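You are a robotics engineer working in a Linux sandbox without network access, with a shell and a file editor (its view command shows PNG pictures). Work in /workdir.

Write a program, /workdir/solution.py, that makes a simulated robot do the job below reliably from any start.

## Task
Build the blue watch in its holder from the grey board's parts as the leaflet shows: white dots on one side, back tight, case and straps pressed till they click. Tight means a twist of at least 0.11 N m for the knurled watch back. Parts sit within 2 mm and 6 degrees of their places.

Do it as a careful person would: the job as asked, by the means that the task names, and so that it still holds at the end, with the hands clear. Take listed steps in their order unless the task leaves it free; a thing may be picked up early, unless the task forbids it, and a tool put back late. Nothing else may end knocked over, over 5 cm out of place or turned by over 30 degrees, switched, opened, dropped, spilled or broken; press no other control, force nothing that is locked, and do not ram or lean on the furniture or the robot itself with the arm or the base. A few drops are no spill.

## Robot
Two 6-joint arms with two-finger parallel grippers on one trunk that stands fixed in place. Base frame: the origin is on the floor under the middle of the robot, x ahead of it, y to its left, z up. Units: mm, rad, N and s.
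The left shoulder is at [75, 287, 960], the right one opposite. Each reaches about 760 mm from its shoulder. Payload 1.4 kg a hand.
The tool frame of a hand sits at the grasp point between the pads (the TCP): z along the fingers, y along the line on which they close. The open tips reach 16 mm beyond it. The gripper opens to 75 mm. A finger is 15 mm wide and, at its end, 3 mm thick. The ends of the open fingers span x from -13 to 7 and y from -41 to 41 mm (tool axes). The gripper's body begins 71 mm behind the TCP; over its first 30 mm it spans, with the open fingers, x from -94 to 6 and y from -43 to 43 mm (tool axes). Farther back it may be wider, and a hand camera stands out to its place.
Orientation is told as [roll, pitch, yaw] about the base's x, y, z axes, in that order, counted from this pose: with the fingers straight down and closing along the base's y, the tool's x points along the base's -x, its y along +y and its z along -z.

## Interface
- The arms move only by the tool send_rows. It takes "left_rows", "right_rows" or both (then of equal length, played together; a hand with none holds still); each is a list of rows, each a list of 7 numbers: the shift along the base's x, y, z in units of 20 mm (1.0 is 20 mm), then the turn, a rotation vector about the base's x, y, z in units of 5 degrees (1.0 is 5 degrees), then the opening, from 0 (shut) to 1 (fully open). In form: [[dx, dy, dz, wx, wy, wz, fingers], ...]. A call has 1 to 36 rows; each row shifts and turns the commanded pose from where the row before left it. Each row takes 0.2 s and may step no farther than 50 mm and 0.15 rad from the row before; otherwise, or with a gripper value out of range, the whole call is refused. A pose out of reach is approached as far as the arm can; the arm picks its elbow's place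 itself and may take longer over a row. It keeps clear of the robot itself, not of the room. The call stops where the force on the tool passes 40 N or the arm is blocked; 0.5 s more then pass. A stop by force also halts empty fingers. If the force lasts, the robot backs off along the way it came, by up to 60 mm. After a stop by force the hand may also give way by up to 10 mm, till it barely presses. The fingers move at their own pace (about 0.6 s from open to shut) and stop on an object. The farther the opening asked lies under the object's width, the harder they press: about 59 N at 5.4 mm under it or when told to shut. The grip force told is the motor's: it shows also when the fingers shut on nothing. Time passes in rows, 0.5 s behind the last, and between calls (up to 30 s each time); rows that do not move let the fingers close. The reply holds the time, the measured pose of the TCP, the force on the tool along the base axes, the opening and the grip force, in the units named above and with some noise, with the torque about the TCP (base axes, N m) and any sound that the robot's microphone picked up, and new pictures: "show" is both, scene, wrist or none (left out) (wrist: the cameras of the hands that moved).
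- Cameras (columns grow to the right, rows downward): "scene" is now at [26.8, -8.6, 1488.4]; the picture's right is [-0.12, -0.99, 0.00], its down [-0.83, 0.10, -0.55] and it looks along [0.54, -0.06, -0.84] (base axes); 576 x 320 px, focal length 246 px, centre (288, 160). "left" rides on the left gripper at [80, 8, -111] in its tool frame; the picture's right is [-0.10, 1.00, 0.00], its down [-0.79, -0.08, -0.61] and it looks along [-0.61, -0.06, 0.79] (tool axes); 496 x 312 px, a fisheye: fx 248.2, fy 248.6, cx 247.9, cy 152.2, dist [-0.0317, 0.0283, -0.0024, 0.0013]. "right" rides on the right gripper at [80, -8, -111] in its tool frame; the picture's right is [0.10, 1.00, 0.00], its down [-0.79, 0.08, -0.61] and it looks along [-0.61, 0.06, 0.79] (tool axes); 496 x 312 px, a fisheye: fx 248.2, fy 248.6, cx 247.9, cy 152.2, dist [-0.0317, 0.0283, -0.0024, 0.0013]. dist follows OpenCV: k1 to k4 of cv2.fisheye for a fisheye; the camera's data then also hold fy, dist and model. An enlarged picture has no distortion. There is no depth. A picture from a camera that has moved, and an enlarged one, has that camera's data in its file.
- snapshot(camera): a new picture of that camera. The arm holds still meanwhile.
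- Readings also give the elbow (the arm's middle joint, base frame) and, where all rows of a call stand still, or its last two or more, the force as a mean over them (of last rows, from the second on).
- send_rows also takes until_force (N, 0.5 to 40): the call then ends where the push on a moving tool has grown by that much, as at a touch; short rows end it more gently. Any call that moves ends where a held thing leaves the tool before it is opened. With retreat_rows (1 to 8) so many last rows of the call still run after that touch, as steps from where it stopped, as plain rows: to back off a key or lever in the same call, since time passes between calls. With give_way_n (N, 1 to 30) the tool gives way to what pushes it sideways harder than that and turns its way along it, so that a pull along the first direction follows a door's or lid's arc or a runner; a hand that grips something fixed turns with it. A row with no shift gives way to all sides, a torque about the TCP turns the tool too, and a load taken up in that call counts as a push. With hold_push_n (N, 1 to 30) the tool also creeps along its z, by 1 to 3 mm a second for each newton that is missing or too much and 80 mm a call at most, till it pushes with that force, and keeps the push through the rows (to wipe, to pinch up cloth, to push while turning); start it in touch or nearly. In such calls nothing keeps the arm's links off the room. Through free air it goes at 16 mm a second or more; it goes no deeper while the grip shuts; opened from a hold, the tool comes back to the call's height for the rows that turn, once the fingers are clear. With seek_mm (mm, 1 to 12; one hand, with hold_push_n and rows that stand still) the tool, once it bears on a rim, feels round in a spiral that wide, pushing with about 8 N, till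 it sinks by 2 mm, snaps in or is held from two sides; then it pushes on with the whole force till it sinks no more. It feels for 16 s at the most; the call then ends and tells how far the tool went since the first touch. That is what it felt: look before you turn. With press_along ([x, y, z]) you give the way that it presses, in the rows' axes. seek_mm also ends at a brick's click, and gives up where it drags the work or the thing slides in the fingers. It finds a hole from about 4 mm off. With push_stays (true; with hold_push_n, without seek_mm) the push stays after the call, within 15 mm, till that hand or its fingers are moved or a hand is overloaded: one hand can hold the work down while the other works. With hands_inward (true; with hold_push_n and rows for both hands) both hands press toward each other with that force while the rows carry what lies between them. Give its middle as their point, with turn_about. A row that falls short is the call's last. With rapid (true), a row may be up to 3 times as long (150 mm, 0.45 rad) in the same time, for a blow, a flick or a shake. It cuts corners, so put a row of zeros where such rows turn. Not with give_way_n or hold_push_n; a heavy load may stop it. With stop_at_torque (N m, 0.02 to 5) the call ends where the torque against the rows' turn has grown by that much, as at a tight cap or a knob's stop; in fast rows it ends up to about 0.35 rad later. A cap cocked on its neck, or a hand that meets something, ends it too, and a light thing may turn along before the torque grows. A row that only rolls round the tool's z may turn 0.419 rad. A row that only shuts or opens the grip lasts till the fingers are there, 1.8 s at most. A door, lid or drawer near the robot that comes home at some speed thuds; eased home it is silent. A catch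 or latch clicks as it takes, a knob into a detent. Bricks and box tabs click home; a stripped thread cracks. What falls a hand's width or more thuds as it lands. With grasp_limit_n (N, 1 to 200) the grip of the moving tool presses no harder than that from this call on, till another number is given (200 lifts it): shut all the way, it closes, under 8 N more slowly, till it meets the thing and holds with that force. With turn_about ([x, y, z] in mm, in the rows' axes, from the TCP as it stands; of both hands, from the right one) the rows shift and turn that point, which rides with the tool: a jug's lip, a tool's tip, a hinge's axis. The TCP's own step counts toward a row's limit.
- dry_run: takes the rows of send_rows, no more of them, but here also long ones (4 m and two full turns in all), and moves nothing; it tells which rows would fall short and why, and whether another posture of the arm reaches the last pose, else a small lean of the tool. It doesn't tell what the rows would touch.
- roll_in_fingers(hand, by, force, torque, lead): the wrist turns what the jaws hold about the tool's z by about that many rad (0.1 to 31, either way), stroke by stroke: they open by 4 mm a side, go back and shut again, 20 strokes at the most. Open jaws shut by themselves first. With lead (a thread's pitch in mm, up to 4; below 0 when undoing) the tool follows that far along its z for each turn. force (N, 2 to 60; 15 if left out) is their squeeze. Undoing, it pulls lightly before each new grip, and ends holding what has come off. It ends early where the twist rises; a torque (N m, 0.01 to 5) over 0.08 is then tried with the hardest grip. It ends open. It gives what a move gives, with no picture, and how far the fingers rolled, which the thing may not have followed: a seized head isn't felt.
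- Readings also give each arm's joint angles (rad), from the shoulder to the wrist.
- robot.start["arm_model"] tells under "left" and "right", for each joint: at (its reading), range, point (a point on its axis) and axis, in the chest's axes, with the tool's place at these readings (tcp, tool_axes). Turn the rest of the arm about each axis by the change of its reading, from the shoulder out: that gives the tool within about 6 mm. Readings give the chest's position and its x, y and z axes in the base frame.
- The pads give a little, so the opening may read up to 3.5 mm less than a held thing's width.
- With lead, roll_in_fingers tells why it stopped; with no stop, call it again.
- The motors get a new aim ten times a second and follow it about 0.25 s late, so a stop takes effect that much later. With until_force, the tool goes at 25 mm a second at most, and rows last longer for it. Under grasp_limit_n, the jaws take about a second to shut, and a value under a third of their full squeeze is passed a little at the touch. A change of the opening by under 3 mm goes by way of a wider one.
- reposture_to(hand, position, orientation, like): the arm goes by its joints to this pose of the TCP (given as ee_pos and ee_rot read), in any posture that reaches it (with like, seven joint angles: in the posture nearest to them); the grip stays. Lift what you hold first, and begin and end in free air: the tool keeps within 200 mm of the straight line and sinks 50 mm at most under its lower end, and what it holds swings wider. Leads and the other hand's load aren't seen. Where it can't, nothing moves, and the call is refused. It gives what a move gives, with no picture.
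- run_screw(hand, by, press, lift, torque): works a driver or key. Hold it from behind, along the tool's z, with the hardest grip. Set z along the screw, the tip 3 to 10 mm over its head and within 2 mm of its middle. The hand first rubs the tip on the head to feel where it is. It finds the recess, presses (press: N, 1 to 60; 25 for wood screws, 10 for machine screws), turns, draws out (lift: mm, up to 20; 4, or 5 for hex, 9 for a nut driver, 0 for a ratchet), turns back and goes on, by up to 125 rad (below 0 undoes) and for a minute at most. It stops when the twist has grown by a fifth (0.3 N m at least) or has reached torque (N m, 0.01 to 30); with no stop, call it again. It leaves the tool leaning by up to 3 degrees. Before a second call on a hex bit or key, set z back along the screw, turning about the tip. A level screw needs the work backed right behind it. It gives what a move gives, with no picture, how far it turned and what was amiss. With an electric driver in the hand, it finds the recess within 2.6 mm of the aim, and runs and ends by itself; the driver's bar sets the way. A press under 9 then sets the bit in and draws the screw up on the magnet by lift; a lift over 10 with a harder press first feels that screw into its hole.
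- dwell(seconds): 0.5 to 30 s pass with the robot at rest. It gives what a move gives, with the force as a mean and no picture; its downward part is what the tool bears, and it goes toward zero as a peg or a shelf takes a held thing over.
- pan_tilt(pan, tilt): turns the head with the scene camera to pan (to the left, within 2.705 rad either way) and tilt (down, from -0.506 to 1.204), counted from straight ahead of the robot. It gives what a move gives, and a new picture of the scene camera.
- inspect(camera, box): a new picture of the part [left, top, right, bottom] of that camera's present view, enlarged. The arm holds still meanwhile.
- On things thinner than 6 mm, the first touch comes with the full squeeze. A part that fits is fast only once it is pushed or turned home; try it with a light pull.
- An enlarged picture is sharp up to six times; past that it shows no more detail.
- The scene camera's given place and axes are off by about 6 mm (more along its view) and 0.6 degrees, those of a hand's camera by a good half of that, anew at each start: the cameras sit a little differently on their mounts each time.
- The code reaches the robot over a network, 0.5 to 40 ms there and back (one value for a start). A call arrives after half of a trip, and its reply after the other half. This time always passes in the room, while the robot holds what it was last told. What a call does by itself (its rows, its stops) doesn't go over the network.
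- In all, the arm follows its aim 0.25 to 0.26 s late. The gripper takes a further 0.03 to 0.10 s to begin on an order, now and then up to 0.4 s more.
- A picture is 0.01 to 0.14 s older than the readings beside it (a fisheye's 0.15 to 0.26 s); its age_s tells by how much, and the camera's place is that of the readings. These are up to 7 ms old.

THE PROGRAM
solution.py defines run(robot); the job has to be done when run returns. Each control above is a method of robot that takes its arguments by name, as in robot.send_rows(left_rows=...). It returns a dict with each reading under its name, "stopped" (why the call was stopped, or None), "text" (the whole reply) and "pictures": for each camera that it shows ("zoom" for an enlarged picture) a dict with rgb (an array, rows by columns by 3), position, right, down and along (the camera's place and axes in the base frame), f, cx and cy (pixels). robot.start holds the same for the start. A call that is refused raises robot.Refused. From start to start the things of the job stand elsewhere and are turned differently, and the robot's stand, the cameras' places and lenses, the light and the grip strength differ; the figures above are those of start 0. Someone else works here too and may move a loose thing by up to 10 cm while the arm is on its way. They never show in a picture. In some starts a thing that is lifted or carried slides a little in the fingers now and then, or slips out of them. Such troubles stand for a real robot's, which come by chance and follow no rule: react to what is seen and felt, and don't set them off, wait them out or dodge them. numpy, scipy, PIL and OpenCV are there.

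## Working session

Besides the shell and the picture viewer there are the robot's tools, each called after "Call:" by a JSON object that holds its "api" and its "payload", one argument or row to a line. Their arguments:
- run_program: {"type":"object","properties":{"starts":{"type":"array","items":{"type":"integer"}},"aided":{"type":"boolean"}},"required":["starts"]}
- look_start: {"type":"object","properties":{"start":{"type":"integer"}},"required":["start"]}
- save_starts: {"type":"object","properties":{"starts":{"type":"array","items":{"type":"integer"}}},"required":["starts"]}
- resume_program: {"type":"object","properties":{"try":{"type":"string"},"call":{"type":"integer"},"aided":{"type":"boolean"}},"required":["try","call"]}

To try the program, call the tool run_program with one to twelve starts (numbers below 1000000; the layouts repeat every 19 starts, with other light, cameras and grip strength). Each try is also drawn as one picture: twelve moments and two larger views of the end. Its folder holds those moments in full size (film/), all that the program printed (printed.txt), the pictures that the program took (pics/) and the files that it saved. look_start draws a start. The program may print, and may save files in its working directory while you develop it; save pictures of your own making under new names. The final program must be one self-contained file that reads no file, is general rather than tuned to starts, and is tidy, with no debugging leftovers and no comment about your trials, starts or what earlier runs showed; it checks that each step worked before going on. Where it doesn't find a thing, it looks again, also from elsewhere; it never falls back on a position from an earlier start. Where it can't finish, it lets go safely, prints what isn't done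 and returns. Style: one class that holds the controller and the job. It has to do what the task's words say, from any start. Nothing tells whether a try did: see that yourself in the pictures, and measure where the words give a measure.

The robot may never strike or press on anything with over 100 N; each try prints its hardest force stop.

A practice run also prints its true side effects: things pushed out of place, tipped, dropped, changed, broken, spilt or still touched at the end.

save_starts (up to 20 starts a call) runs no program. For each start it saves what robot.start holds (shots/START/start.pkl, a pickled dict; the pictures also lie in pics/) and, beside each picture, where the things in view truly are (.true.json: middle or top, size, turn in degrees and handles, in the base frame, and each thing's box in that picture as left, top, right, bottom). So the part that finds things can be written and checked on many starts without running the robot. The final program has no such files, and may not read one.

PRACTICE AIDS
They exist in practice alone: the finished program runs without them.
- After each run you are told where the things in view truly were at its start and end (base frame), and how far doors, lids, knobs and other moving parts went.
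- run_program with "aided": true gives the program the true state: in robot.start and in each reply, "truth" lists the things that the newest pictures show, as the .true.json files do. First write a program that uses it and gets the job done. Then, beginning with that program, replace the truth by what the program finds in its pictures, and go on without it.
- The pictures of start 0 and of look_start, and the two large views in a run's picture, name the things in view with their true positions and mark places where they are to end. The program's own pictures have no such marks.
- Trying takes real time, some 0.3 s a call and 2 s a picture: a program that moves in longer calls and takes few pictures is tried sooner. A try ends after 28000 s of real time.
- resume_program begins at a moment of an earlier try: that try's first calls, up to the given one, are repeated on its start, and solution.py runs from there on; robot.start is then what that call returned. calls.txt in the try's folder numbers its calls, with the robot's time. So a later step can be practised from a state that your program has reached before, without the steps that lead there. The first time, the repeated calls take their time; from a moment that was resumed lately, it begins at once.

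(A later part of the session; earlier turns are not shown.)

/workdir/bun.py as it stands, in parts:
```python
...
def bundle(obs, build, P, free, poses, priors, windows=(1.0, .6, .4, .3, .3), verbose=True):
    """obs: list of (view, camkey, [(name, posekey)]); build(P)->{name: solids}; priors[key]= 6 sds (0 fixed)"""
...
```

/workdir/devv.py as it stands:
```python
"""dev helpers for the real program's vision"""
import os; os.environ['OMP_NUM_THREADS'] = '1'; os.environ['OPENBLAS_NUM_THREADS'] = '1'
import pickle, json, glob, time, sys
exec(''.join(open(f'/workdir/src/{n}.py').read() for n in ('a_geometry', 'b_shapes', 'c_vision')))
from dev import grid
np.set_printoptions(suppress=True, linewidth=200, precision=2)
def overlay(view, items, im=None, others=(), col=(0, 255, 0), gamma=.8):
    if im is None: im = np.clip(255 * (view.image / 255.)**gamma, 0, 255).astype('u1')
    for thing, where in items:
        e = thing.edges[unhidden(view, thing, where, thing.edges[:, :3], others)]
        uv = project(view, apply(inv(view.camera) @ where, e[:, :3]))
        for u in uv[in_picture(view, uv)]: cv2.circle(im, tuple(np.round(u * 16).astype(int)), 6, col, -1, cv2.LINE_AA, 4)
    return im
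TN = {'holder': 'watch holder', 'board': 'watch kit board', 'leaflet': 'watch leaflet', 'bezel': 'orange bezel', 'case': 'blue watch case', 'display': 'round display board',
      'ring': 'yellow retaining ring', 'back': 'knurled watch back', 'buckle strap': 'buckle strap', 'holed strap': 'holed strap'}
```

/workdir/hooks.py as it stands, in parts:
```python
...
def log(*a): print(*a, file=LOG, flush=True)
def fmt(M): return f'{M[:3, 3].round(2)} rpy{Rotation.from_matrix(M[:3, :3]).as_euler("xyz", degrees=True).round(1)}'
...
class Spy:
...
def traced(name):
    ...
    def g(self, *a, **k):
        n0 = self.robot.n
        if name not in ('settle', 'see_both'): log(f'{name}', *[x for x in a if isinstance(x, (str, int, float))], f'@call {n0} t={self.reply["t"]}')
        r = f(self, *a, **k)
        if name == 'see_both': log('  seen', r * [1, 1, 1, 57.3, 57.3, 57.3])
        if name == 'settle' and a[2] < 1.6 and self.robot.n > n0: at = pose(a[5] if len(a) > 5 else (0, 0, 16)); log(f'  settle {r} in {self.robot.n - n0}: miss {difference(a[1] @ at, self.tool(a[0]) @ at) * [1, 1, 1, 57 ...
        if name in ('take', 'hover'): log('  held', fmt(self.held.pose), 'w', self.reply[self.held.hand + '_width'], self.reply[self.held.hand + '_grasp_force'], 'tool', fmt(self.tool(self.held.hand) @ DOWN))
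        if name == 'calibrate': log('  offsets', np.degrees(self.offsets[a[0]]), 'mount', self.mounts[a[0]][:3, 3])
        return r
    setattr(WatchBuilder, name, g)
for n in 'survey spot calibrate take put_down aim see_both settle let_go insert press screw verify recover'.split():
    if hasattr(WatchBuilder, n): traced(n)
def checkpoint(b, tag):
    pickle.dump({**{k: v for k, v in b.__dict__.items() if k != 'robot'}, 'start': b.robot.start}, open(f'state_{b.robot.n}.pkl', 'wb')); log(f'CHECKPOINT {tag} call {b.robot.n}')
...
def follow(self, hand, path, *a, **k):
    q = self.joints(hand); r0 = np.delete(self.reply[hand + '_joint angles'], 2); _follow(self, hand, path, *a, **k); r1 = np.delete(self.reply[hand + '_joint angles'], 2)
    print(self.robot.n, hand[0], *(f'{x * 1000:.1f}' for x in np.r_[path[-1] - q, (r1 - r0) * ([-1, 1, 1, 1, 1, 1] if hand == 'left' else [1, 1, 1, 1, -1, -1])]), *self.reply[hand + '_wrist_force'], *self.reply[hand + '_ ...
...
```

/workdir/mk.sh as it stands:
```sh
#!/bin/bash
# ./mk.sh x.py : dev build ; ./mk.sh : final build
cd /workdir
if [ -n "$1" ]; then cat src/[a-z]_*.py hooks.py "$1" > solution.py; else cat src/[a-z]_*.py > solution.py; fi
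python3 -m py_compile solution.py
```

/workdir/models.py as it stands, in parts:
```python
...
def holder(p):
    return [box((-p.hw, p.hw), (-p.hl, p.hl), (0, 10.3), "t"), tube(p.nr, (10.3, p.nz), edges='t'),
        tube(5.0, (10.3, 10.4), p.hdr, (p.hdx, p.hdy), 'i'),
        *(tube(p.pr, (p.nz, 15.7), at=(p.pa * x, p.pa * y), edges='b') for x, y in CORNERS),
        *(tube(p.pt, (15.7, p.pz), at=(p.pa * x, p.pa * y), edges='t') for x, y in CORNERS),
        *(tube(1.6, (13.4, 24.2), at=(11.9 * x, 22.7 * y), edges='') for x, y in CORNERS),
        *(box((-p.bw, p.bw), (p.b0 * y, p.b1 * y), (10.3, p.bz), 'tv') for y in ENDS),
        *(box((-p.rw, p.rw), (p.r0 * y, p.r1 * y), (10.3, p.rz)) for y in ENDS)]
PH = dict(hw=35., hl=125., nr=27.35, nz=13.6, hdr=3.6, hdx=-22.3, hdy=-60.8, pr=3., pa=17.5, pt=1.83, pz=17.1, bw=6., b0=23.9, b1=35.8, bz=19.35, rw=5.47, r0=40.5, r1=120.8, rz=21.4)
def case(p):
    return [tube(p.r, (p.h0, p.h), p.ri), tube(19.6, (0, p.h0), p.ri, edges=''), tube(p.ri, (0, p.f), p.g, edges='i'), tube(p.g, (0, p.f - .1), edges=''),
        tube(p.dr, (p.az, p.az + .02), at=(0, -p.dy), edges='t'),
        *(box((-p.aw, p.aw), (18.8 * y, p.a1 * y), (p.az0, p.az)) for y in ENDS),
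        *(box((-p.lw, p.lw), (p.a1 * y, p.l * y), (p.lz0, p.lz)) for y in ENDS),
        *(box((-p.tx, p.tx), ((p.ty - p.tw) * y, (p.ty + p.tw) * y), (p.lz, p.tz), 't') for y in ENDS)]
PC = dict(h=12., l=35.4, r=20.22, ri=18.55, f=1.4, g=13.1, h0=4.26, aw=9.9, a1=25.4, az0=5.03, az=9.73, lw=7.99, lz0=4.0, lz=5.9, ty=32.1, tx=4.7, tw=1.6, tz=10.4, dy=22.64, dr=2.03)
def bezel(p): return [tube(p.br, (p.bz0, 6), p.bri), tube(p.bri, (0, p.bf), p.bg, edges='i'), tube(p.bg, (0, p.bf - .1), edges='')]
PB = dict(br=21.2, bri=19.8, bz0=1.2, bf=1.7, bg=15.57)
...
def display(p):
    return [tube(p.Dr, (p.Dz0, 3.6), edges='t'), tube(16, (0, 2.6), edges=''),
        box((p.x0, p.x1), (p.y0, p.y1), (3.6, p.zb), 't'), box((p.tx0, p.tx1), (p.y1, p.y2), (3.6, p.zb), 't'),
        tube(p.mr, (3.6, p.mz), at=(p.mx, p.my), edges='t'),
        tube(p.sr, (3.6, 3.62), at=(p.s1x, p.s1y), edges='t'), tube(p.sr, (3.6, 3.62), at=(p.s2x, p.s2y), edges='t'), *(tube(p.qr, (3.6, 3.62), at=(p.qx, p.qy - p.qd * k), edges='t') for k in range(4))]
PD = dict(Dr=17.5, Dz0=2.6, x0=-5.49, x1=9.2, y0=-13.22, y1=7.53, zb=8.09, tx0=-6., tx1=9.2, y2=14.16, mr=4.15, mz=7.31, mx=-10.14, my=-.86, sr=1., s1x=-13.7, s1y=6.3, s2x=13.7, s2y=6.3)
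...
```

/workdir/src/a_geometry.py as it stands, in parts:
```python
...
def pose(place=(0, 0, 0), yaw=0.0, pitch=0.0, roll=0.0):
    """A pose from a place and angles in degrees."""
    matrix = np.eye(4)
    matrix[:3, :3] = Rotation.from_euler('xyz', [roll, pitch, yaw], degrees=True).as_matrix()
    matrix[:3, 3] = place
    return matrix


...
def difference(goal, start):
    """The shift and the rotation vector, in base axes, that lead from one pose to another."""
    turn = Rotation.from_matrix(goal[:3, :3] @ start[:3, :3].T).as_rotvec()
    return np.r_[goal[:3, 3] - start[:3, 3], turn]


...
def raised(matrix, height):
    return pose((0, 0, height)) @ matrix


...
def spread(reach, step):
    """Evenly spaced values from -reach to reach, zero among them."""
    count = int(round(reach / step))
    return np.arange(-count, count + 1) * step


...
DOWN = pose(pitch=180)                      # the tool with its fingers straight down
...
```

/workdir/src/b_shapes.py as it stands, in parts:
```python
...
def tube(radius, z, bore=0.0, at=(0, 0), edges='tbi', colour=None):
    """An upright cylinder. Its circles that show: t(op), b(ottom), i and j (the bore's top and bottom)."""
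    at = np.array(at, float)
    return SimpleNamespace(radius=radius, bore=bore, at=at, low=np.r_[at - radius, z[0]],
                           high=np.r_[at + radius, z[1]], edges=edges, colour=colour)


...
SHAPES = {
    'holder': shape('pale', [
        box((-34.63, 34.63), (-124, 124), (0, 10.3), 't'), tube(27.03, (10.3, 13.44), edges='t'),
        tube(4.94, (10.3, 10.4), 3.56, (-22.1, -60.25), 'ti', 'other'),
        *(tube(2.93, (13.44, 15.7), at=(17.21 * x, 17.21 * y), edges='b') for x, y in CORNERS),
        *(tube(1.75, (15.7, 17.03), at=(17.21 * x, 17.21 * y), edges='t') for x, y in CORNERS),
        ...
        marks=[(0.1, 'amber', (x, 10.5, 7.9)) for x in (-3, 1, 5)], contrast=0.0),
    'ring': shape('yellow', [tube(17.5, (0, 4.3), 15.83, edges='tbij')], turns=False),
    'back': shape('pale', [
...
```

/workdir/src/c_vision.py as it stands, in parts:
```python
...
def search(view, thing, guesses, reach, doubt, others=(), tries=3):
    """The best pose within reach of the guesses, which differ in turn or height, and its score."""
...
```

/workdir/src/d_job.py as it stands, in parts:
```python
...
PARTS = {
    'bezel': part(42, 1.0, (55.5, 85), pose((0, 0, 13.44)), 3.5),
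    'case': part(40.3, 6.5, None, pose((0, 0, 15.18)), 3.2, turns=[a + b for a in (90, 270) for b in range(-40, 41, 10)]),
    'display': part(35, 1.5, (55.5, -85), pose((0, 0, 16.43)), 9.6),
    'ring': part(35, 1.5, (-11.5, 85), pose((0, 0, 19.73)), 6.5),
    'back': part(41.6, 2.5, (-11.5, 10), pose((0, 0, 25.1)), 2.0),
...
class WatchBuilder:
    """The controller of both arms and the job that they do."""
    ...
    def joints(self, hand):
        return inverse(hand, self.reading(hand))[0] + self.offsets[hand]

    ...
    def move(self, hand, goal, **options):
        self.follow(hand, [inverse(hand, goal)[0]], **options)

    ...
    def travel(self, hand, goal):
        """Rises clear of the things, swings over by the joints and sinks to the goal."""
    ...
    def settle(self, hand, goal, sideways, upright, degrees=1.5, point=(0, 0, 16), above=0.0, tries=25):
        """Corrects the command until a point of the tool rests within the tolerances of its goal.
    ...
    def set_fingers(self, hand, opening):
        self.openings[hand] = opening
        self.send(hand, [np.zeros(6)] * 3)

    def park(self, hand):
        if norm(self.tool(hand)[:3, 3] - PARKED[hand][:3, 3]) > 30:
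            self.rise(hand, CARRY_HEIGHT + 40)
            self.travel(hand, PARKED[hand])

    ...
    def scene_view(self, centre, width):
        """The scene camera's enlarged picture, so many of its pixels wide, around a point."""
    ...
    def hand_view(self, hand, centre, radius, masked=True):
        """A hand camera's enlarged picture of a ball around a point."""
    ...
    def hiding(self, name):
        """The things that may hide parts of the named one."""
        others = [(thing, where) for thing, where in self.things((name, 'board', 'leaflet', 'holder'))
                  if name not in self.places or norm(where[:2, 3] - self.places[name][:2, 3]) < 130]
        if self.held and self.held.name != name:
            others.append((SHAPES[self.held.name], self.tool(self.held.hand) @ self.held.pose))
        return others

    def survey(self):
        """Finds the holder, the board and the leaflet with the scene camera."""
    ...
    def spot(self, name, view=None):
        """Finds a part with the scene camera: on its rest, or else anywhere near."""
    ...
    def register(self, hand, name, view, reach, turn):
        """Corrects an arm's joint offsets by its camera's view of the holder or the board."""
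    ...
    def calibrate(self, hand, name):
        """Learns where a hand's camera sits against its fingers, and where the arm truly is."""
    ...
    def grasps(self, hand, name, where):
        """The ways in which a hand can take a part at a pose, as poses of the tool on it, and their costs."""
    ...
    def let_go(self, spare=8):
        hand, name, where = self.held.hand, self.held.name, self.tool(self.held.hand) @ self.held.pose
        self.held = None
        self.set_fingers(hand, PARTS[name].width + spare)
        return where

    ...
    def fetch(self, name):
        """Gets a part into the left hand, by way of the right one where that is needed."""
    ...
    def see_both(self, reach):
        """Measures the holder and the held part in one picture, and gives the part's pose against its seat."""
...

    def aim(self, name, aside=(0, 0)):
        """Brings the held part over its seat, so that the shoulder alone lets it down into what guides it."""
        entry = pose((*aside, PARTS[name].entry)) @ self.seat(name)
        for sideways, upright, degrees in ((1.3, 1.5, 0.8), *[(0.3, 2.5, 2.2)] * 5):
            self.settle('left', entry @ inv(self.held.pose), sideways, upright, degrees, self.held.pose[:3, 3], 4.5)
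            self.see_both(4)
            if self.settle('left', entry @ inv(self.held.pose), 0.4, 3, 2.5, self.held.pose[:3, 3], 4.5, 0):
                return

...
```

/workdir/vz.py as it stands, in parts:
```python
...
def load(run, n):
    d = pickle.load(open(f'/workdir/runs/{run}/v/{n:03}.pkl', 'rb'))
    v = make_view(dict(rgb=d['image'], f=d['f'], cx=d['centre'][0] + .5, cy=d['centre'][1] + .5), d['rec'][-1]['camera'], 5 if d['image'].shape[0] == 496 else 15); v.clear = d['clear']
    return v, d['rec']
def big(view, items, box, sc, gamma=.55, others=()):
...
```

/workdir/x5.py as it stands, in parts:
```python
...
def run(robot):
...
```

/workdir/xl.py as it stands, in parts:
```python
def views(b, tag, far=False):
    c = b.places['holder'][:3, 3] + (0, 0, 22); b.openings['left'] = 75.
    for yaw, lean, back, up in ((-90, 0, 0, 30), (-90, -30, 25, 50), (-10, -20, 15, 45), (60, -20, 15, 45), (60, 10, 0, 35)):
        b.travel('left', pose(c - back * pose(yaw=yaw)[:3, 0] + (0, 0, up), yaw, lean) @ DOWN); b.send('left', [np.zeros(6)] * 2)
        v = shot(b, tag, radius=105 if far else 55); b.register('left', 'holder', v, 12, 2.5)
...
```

View /tmp/m.png

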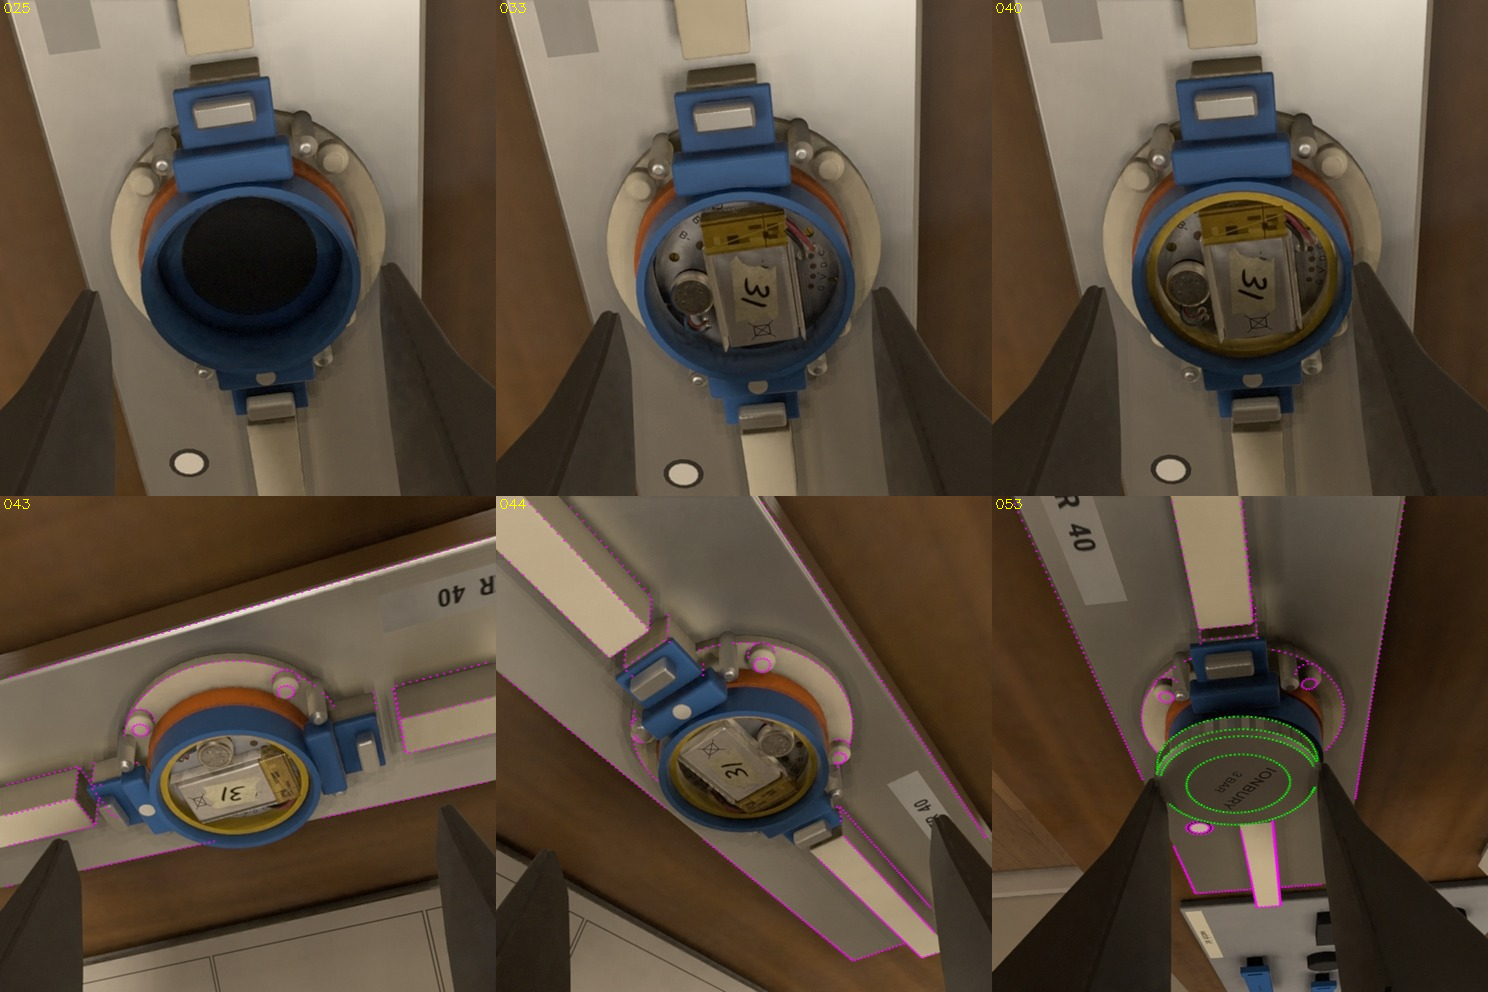

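```bash
cd /workdir
cat >> models.py <<'EOF'
def ring(p): return [tube(p.Rr, (0, p.Rh), p.Rb, edges='tbij')]
PR = dict(Rr=17.5, Rh=4.3, Rb=15.83)
def back(p): return [tube(p.kb, (0, p.k0), edges='b'), tube(p.kr, (p.k0, p.k1), edges='tb'), tube(p.kt, (p.k1, 8), edges='t'), tube(p.kd, (8, 8.01), edges='t')]
PK = dict(kb=18., k0=3.03, k1=6.69, kr=20.6, kt=19.8, kd=13.16)
EOF
cat > t2.py <<'EOF'
from models import *
P={**PH,**PC,**PD,**PR,**PB}
def build(P): p=SimpleNamespace(**P); return dict(holder=holder(p),case=case(p),display=display(p),ring=ring(p),bezel=bezel(p))
obs=[];poses={'H':np.eye(4),'C':pose((0,0,15.18)),'D':pose((0,0,16.2)),'R':pose((0,0,20)),'B':pose((0,0,12.4))};pri={'H':[0]*6,'R':[9,9,9,9,9,0]}
def add(run,n,items):
    v,rec=load(run,n); r=[r for r in rec if r['name']=='holder'][-1]; k=f'c{run[:3]}_{n}'; poses[k]=inv(r['where'])@r['camera']; obs.append((v,k,items)); return rec,r
for n in range(41,46): add('026_start2',n,[('holder','H'),('case','C'),('display','D'),('ring','R'),('bezel','B')])
for v,k,_ in obs:
    v.camera=poses[k]; w,s=search(v,SHAPES['ring'],[pose((0,0,z)) for z in range(17,25)],3,(2,2,2,2,2,2),[(SHAPES['case'],poses['C'])]); print(f'{s:.2f}',fmt(w))
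poses['R']=w
bundle(obs,build,P,[],poses,pri,windows=(1.5,1,.6))
for n in (34,35,36,37,38):
    v,rec=load('026_start2',n); k=f'_{n}'; poses['c'+k]=rec[-1]['camera']; pri['c'+k]=[0]*6; poses['o'+k]=rec[-1]['where']; pri['o'+k]=[9,9,9,1,1,0]; obs.append((v,'c'+k,[('ring','o'+k)]))
T=bundle(obs,build,P,list(PR),poses,pri,windows=(.8,.6,.4,.3,.3))
for k in 'CDRB': print(k,fmt(poses[k]))
for n in (25,33,40):
    v,rec=load('026_start2',n); H,s=search(v,SHAPES['holder'],[rec[-1]['where']],4,(4,4,4,1,1,1),[(SHAPES['case'],rec[-1]['where']@pose((0,0,15.18)))])
    w,s=search(v,SHAPES['case'],[H@pose((0,0,z)) for z in (15,17,19)],3,(2,2,2,2,2,2)); print(n,s,fmt(inv(H)@w))
ims=[big(v,[(T[a],poses[b]) for a,b in items[-2:]],box,3) for (v,k,items),box in zip([obs[2],obs[6]],[(130,150,370,380),(140,140,380,370)])]
cv2.imwrite('/tmp/m.png', np.hstack(ims)[:, :, ::-1])
EOF
python3 t2.py; python3 vz.py 026_start2 47 60 60 440 440 2; cp /tmp/m.png /tmp/m2.png;  python3 t2.py >/dev/null
```

```text
1.50 [ 0.12  0.05 21.  ] rpy[0.5 1.3 0. ]
1.49 [ 0.    0.58 20.77] rpy[ 0.1  0.1 -0. ]
1.61 [-0.13 -0.33 20.26] rpy[-0.3 -0.5  0. ]
1.48 [-0.69 -1.29 21.37] rpy[-0.3  0.3 -0. ]
1.65 [-0.22 -0.51 21.02] rpy[ 0.2  0.1 -0. ]
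rms 0.263 inl 0.454 
rms 0.239 inl 0.481 Rr=17.54(2) Rh=4.25(5) Rb=15.93(2)
C [ 0.1  -0.12 15.14] rpy[ 0.  -0.1  0.6]
D [ 0.43  0.06 16.08] rpy[0.2 0.3 3.3]
R [-0.02 -0.26 20.25] rpy[ 0.  0. -0.]
B [ 0.08 -0.12 13.05] rpy[ 0.2 -0.4 -0.2]
25 1.777865235497302 [-0.02  0.02 17.01] rpy[0.7 0.7 1. ]
33 1.4433590326225385 [ 0.04 -0.05 17.03] rpy[ 0.7  1.1 -0.2]
40 1.3606538881231245 [ 0.14  0.74 17.83] rpy[ 1.  -1.1  0.6]
```

View /tmp/m.png

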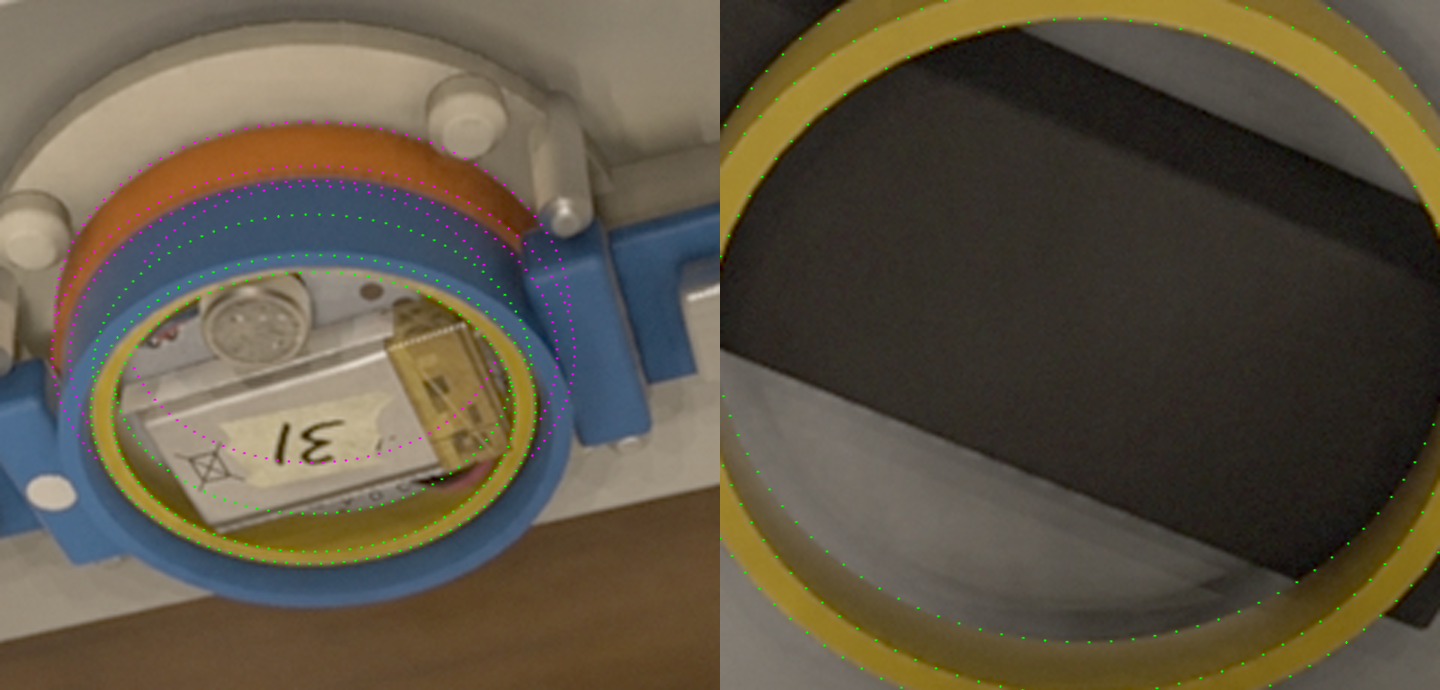

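View /tmp/m2.png

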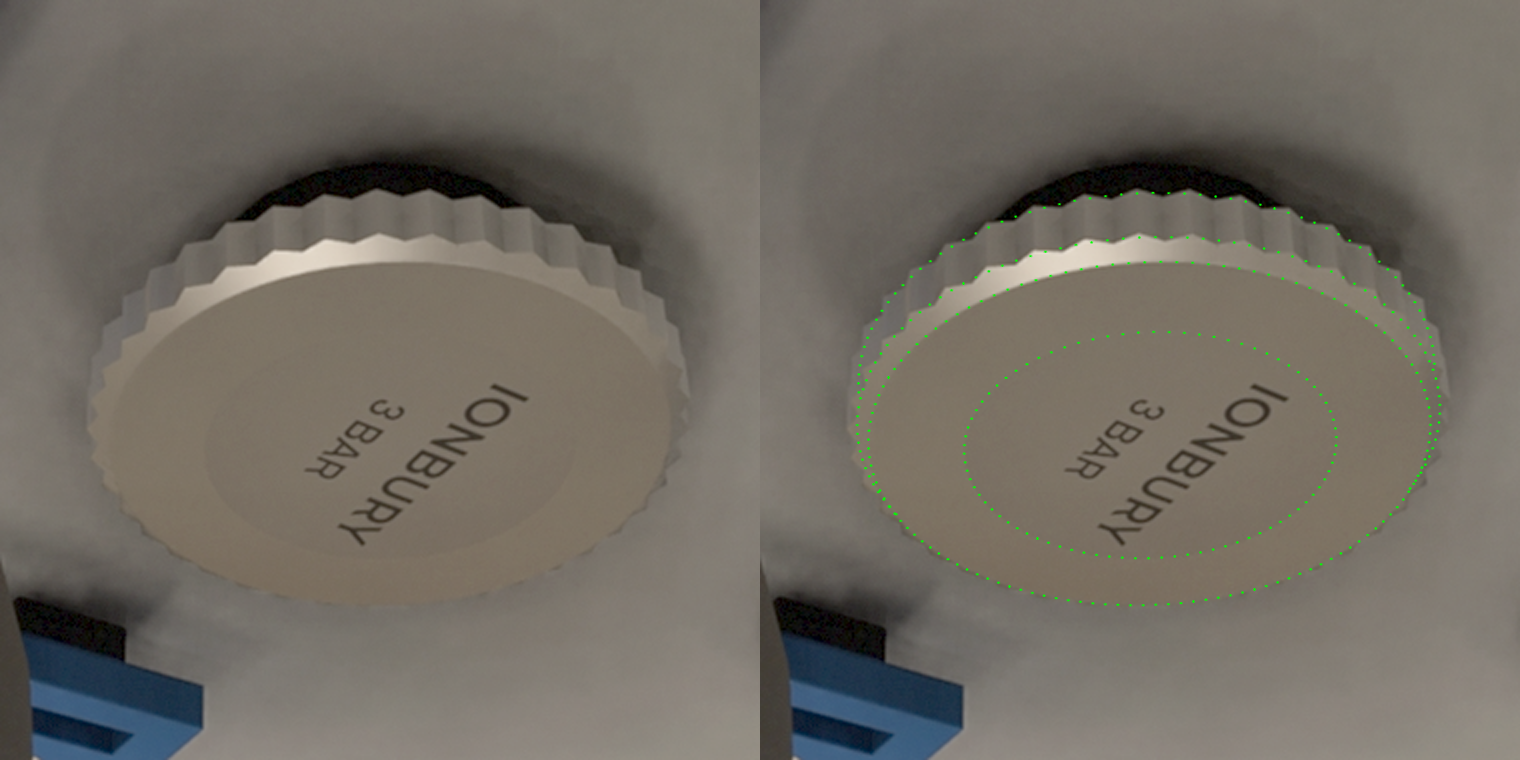

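```bash
cd /workdir && head -30 runs/026_start2/calls.txt | cut -c1-200; ls runs/026_start2; sed -n 20,40p runs/026_start2/joints.txt; ls -la runs/0{05,06,07,08,09,10,11,12,13,14}_start*/*.pkl
```

```text
1 4.2 s send_rows
2 6.8 s send_rows
3 8.0 s pan_tilt
4 8.1 s inspect
5 17.4 s inspect
6 25.6 s send_rows
7 25.7 s inspect
8 26.1 s inspect
9 31.1 s send_rows
10 32.1 s send_rows
11 35.9 s send_rows
12 36.9 s send_rows
13 36.9 s inspect
14 37.6 s inspect
15 45.1 s send_rows
16 46.1 s send_rows
17 47.6 s send_rows
18 48.6 s send_rows
19 48.6 s inspect
20 50.1 s send_rows
21 51.3 s send_rows
22 52.5 s send_rows
23 53.6 s send_rows
24 54.7 s send_rows
25 55.9 s send_rows
26 57.0 s send_rows
27 58.2 s send_rows
28 59.3 s send_rows
29 59.4 s inspect
30 60.8 s send_rows
calls.txt
dev.txt
film
film.png
joints.txt
pics
printed.txt
solution.py
state_131.pkl
state_14.pkl
state_205.pkl
state_261.pkl
state_314.pkl
state_360.pkl
state_411.pkl
v
28 l 0.0 6.0 0.0 0.0 0.0 0.0 1.0 0.0 0.0 0.0 0.0 -2.0 -2.3 0.4 6.2 408.6 228.9 807.9
30 l -0.0 -37.5 -29.3 66.8 -0.0 0.0 -3.0 -2.0 -5.0 55.0 0.0 0.0 -0.9 0.2 -0.1 398.7 231.0 811.1
31 l -0.0 -47.5 -40.7 88.2 -0.0 0.0 2.0 -37.0 -45.0 87.0 0.0 0.0 0.9 -0.1 0.5 398.9 231.5 834.1
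32 l 182.1 -131.6 158.2 -180.8 -344.8 -163.1 178.0 -129.0 145.0 -169.0 -349.0 -154.0 1.2 -0.6 -0.1 410.3 233.4 842.1
33 l 0.0 49.8 59.9 -100.7 12.0 -2.1 -0.0 23.0 62.0 -103.0 5.0 -1.0 -0.7 -0.3 -0.1 409.3 234.5 821.5
34 l 0.0 14.4 0.0 -3.0 2.0 -1.5 -0.0 17.0 2.0 -7.0 2.0 0.0 -0.2 0.4 -0.3 407.5 235.2 815.0
36 l 0.0 6.0 0.0 0.0 0.0 0.0 1.0 0.0 5.0 -7.0 0.0 0.0 0.2 0.4 0.2 407.2 235.4 813.9
37 l 0.0 6.0 0.0 0.0 0.0 0.0 -1.0 9.0 0.0 3.0 0.0 0.0 -0.1 -0.9 1.3 405.5 235.3 811.0
38 l 0.0 6.0 0.0 0.0 0.0 0.0 1.0 5.0 -7.0 7.0 0.0 -2.0 0.6 -0.6 3.0 405.7 235.7 810.8
39 l 0.0 6.0 0.0 0.0 0.0 0.0 -0.0 0.0 0.0 0.0 0.0 0.0 -1.5 0.4 4.1 405.6 235.5 810.6
40 l 0.0 6.0 0.0 0.0 0.0 0.0 -1.0 0.0 0.0 -2.0 0.0 2.0 0.1 0.0 5.2 405.5 235.3 810.5
41 l 0.0 6.0 0.0 0.0 0.0 0.0 -0.0 4.0 -3.0 6.0 0.0 -2.0 -1.0 0.5 5.9 405.3 235.4 810.5
42 l 0.0 6.0 0.0 0.0 0.0 0.0 1.0 1.0 0.0 0.0 0.0 0.0 -1.3 0.2 7.5 405.4 235.8 810.2
43 l 0.0 6.0 0.0 0.0 0.0 0.0 -0.0 4.0 -7.0 7.0 0.0 2.0 -2.6 0.1 8.2 405.5 235.6 810.1
44 l 0.0 6.0 0.0 0.0 0.0 0.0 -0.0 0.0 0.0 0.0 0.0 0.0 -2.2 0.5 9.2 405.6 235.6 809.9
46 l 0.0 -40.9 -31.3 72.2 -0.0 -0.0 -1.0 -2.0 -5.0 36.0 0.0 -2.0 -0.5 -0.4 -0.4 399.1 236.2 811.9
47 l 0.0 -54.1 -45.4 99.5 -0.0 0.0 -0.0 -42.0 -42.0 107.0 -4.0 0.0 0.3 -0.3 -1.0 394.8 236.1 834.0
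48 l -0.2 -13.7 -2.8 -6.6 4.0 0.2 -0.0 -12.0 -9.0 0.0 9.0 0.0 1.0 0.0 -0.3 399.6 236.9 839.8
49 l -510.3 617.7 -1089.7 55.4 334.7 1382.1 -508.0 616.0 -1126.0 78.0 344.0 1370.0 -2.7 2.0 -1.0 514.5 -34.8 871.2
50 l 0.0 0.0 34.4 -20.7 -12.6 8.5 1.0 5.0 28.0 -10.0 -4.0 7.0 -3.6 2.4 0.0 511.3 -32.3 861.0
51 l 0.0 0.0 0.0 -2.0 -13.2 1.5 -1.0 0.0 -3.0 0.0 -14.0 3.0 -3.1 2.5 -0.6 509.6 -35.2 861.4
-rw-r--r-- 1 agent agent  8423493 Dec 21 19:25 runs/005_start2/log.pkl
-rw-r--r-- 1 agent agent 19258552 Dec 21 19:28 runs/006_start2/log.pkl
-rw-r--r-- 1 agent agent    72772 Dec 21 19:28 runs/006_start2/tr.pkl
-rw-r--r-- 1 agent agent 26325575 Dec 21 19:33 runs/007_start2/log.pkl
-rw-r--r-- 1 agent agent 30799561 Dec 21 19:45 runs/011_start2/log.pklls: cannot access 'runs/008_start*/*.pkl': No such file or directory
ls: cannot access 'runs/009_start*/*.pkl': No such file or directory
ls: cannot access 'runs/010_start*/*.pkl': No such file or directory
ls: cannot access 'runs/012_start*/*.pkl': No such file or directory
ls: cannot access 'runs/013_start*/*.pkl': No such file or directory
ls: cannot access 'runs/014_start*/*.pkl': No such file or directory
```

```bash
cd /workdir && python3 - <<'EOF'
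import re
s = open('src/d_job.py').read()
s = s.replace("""pose((0, 0, 19.73)), 6.5)""", """pose((0, 0, 20.2)), 5.9)""").replace("pose((0, 0, 16.43)), 9.6)", "pose((0, 0, 16.2)), 9.8)")
i = s.index('    def aim(self')
s = s[:i] + '''    def hover(self, name):
        """Brings the held part to rest just over what guides it into its seat."""
        self.travel('left', raised(self.seat(name), PARTS[name].entry + 14) @ inv(self.held.pose))
        self.see_both(8)
        goal = raised(self.seat(name), PARTS[name].entry + 2.3)
        for count in range(8):
            limits = (0.3, 1.3, 1.5) if count else (1.2, 1.5, 0.8)
            self.settle('left', goal @ inv(self.held.pose), *limits, self.held.pose[:3, 3])
            miss = self.see_both(4)
            if norm(miss[:2]) < 0.35 + 0.03 * count and miss[2] < PARTS[name].entry + 4.5 and norm(miss[3:]) < 0.04:
                return

    def measure(self, name):
        """The pose in the holder of a part that was put there."""
        thing, seat = SHAPES[name], self.seat(name)
        view = self.hand_view('left', seat[:3, 3], 62)
        if not self.register('left', 'holder', view, 5, 0):
            raise RuntimeError('the holder is not where it was')
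        others = self.hiding(name)
        where, score = search(view, thing, [seat], 1.5, (1, 1, 1, 1, 1, 2), others, 1)
        guesses = [seat @ pose((0, 0, z), 0, pitch, roll) for z in (2, 5, 8) for pitch in spread(8, 8) for roll in spread(8, 8)]
        search(view, thing, guesses, 6, (2, 2, 2, 4, 4, 4), others)
        return inv(self.places['holder']) @ where

    def press(self, name, top, opening):
        """Presses on a part with both fingertips, by the shoulder alone, until it clicks."""
        seat = self.seat(name)
        tools, cost = self.grasps('left', name, seat)
        tool = raised(seat @ tools[cost.argmin()], top + 1 - PARTS[name].tips)
        self.set_fingers('left', opening)
        for _ in range(2):
            self.settle('left', tool, 0.6, 2, above=5)
            self.register('left', 'holder', self.hand_view('left', seat[:3, 3], 62), 4, 0)
        start, pushed = self.joints('left'), 0
        while 'heard' not in self.reply and self.reply['left_wrist_force'][2] < 25 and pushed < 0.2:
            self.follow('left', [self.joints('left') + np.eye(6)[1] * 0.008], still=1)
            pushed += 0.008
        clicked = 'heard' in self.reply
        self.follow('left', [self.joints('left') - np.eye(6)[1] * (pushed + 0.02)])
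        return clicked
'''
open('src/d_job.py', 'w').write(s)
s = open('src/b_shapes.py').read()
s = s.replace("tube(17.5, (0, 4.3), 15.83, edges='tbij')", "tube(17.54, (0, 4.25), 15.93, edges='tbij')")
open('src/b_shapes.py', 'w').write(s)
s = open('hooks.py').read()
s = s.replace("put_down aim see_both", "put_down hover measure see_both").replace("""        if name == 'calibrate':""", """        if name == 'measure': log('  measured', fmt(inv(PARTS[a[0]].seat) @ r))
        if name == 'calibrate':""")
open('hooks.py', 'w').write(s)
EOF
cat > x6.py <<'EOF'
exec(open('/workdir/xl.py').read())
def drop(b, name):
    b.fetch(name); b.hover(name); t = b.tool('left'); b.let_go(); b.built[name] = PARTS[name].seat
    log('  moved in release', difference(b.tool('left'), t) * [1, 1, 1, 57, 57, 57])
    b.move('left', raised(b.tool('left'), 18)); b.set_fingers('left', 60.); b.measure(name)
def run(robot):
    b = WatchBuilder(Spy(robot))
    b.survey(); view = b.scene_view(b.places['board'][:3, 3], 192)
    for n in PARTS: b.spot(n, view)
    b.calibrate('left', 'holder'); b.park('left'); b.calibrate('right', 'board')
    drop(b, 'bezel'); drop(b, 'case'); log('PRESS', b.press('case', 11.86, 35.)); b.set_fingers('left', 60.); b.measure('case')
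    drop(b, 'display'); drop(b, 'ring'); drop(b, 'back'); views(b, 'back')
    seat = b.seat('back'); tool = seat @ pose((0, 0, 3.5), -80) @ DOWN @ pose((0, 0, -16)); b.openings['left'] = 52.
    b.travel('left', raised(tool, 10)); b.measure('back'); b.settle('left', tool, .6, .8, .7); checkpoint(b, 'at back')
    for k in range(4):
        b.reply = b.robot.roll_in_fingers(hand='left', by=3.0, force=15, torque=0.15, lead=0.75); log(b.reply['text'])
        b.openings['left'] = b.reply['left_width']; b.measure('back'); log('tool', fmt(inv(tool) @ b.tool('left')))
        b.settle('left', tool, .6, .8, .7)
    b.move('left', raised(b.tool('left'), 18)); views(b, 'screwed')
    for n in ('buckle strap', 'holed strap'):
        drop(b, n); log('PRESS', b.press(n, 4.2, 13.)); b.set_fingers('left', 60.); b.measure(n)
    views(b, 'straps', True); b.park('left')
EOF
./mk.sh x6.py
```

```text
(no output)
```

Call:
{"api": "run_program", "payload": {
  "starts": [2]
}}

```text
start 2: the program crashed; ended at 213 s after 166 calls; force stops 1, the hardest at 40 N; side effects: none; picture: runs/027_start2/film.png
truly, at the start (base frame, mm): orange bezel middle [510.0, -40.0, 797.0], turned -90.0 degrees; round display board middle [510.0, -210.0, 798.0], turned -90.0 degrees; yellow retaining ring middle [443.0, -40.0, 797.0], turned -90.0 degrees; blue watch case middle [477.0, -375.0, 786.0], turned -160.0 degrees; knurled watch back middle [443.0, -115.0, 798.0], turned -90.0 degrees; buckle strap middle [443.0, -199.0, 797.0], turned -90.0 degrees; holed strap middle [393.0, -152.0, 797.0], turned 90.0 degrees; watch holder middle [410.0, 160.0, 793.0], turned -90.0 degrees; watch kit board middle [455.0, -125.0, 787.0], turned -90.0 degrees; watch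 leaflet middle [596.0, 244.0, 913.0], turned -87.0 degrees
truly, at the end (base frame, mm): orange bezel middle [410.0, 160.0, 798.0], turned -141.0 degrees; round display board middle [510.0, -210.0, 798.0], turned -90.0 degrees; yellow retaining ring middle [443.0, -40.0, 797.0], turned -90.0 degrees; blue watch case middle [337.0, 43.0, 786.0], turned -104.0 degrees; knurled watch back middle [443.0, -115.0, 798.0], turned -90.0 degrees; buckle strap middle [443.0, -199.0, 797.0], turned -90.0 degrees; holed strap middle [393.0, -152.0, 797.0], turned 90.0 degrees; watch holder middle [410.0, 160.0, 793.0], turned -90.0 degrees; watch kit board middle [455.0, -125.0, 787.0], turned -90.0 degrees; watch leaflet middle [596.0, 244.0, 913.0], turned -87.0 degrees; circuit board middle [640.0, -150.0, 790.0], turned -90.0 degrees; open watch head middle [640.0, -150.0, 789.0], turned -90.0 degrees; antistatic brush middle [669.0, -75.0, 786.0], turned 0.0 degrees; circuit board middle [635.0, -205.0, 790.0], turned -55.0 degrees; open watch head middle [635.0, -205.0, 789.0], turned -90.0 degrees; case back middle [630.0, -270.0, 785.0], turned -90.0 degrees
truly, parts that move: test jig power switch slides from 0 (shut) to 12 (open) mm: 0 at the start, 0 to 0 on the way, 0 at the end
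Traceback (most recent call last):
  File "solution.py", line 1059, in run
    drop(b, 'bezel'); drop(b, 'case'); log('PRESS', b.press('case', 11.86, 35.)); b.set_fingers('left', 60.); b.measure('case')
                      ~~~~^^^^^^^^^^^
  File "solution.py", line 1051, in drop
    b.fetch(name); b.hover(name); t = b.tool('left'); b.let_go(); b.built[name] = PARTS[name].seat
    ~~~~~~~^^^^^^
  File "solution.py", line 922, in fetch
    self.put_down(self.take('right', name))
    ~~~~~~~~~~~~~^^^^^^^^^^^^^^^^^^^^^^^^^^
  File "solution.py", line 1016, in g
    r = f(self, *a, **k)
  File "solution.py", line 912, in put_down
    where = self.let_go()
  File "solution.py", line 1016, in g
    r = f(self, *a, **k)
  File "solution.py", line 900, in let_go
    self.set_fingers(hand, PARTS[name].width + spare)
    ~~~~~~~~~~~~~~~~^^^^^^^^^^^^^^^^^^^^^^^^^^^^^^^^^
  File "solution.py", line 640, in set_fingers
    self.send(hand, [np.zeros(6)] * 3)
    ~~~~~~~~~^^^^^^^^^^^^^^^^^^^^^^^^^
  File "solution.py", line 573, in send
    raise RuntimeError(f'the {hand} arm was stopped: {self.reply["stopped"]}')
RuntimeError: the right arm was stopped: stopped in row 1 (right hand): the force on the tool passed its limit at 40 N (the readings are from after the stop); the commanded pose is now the measured one
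```

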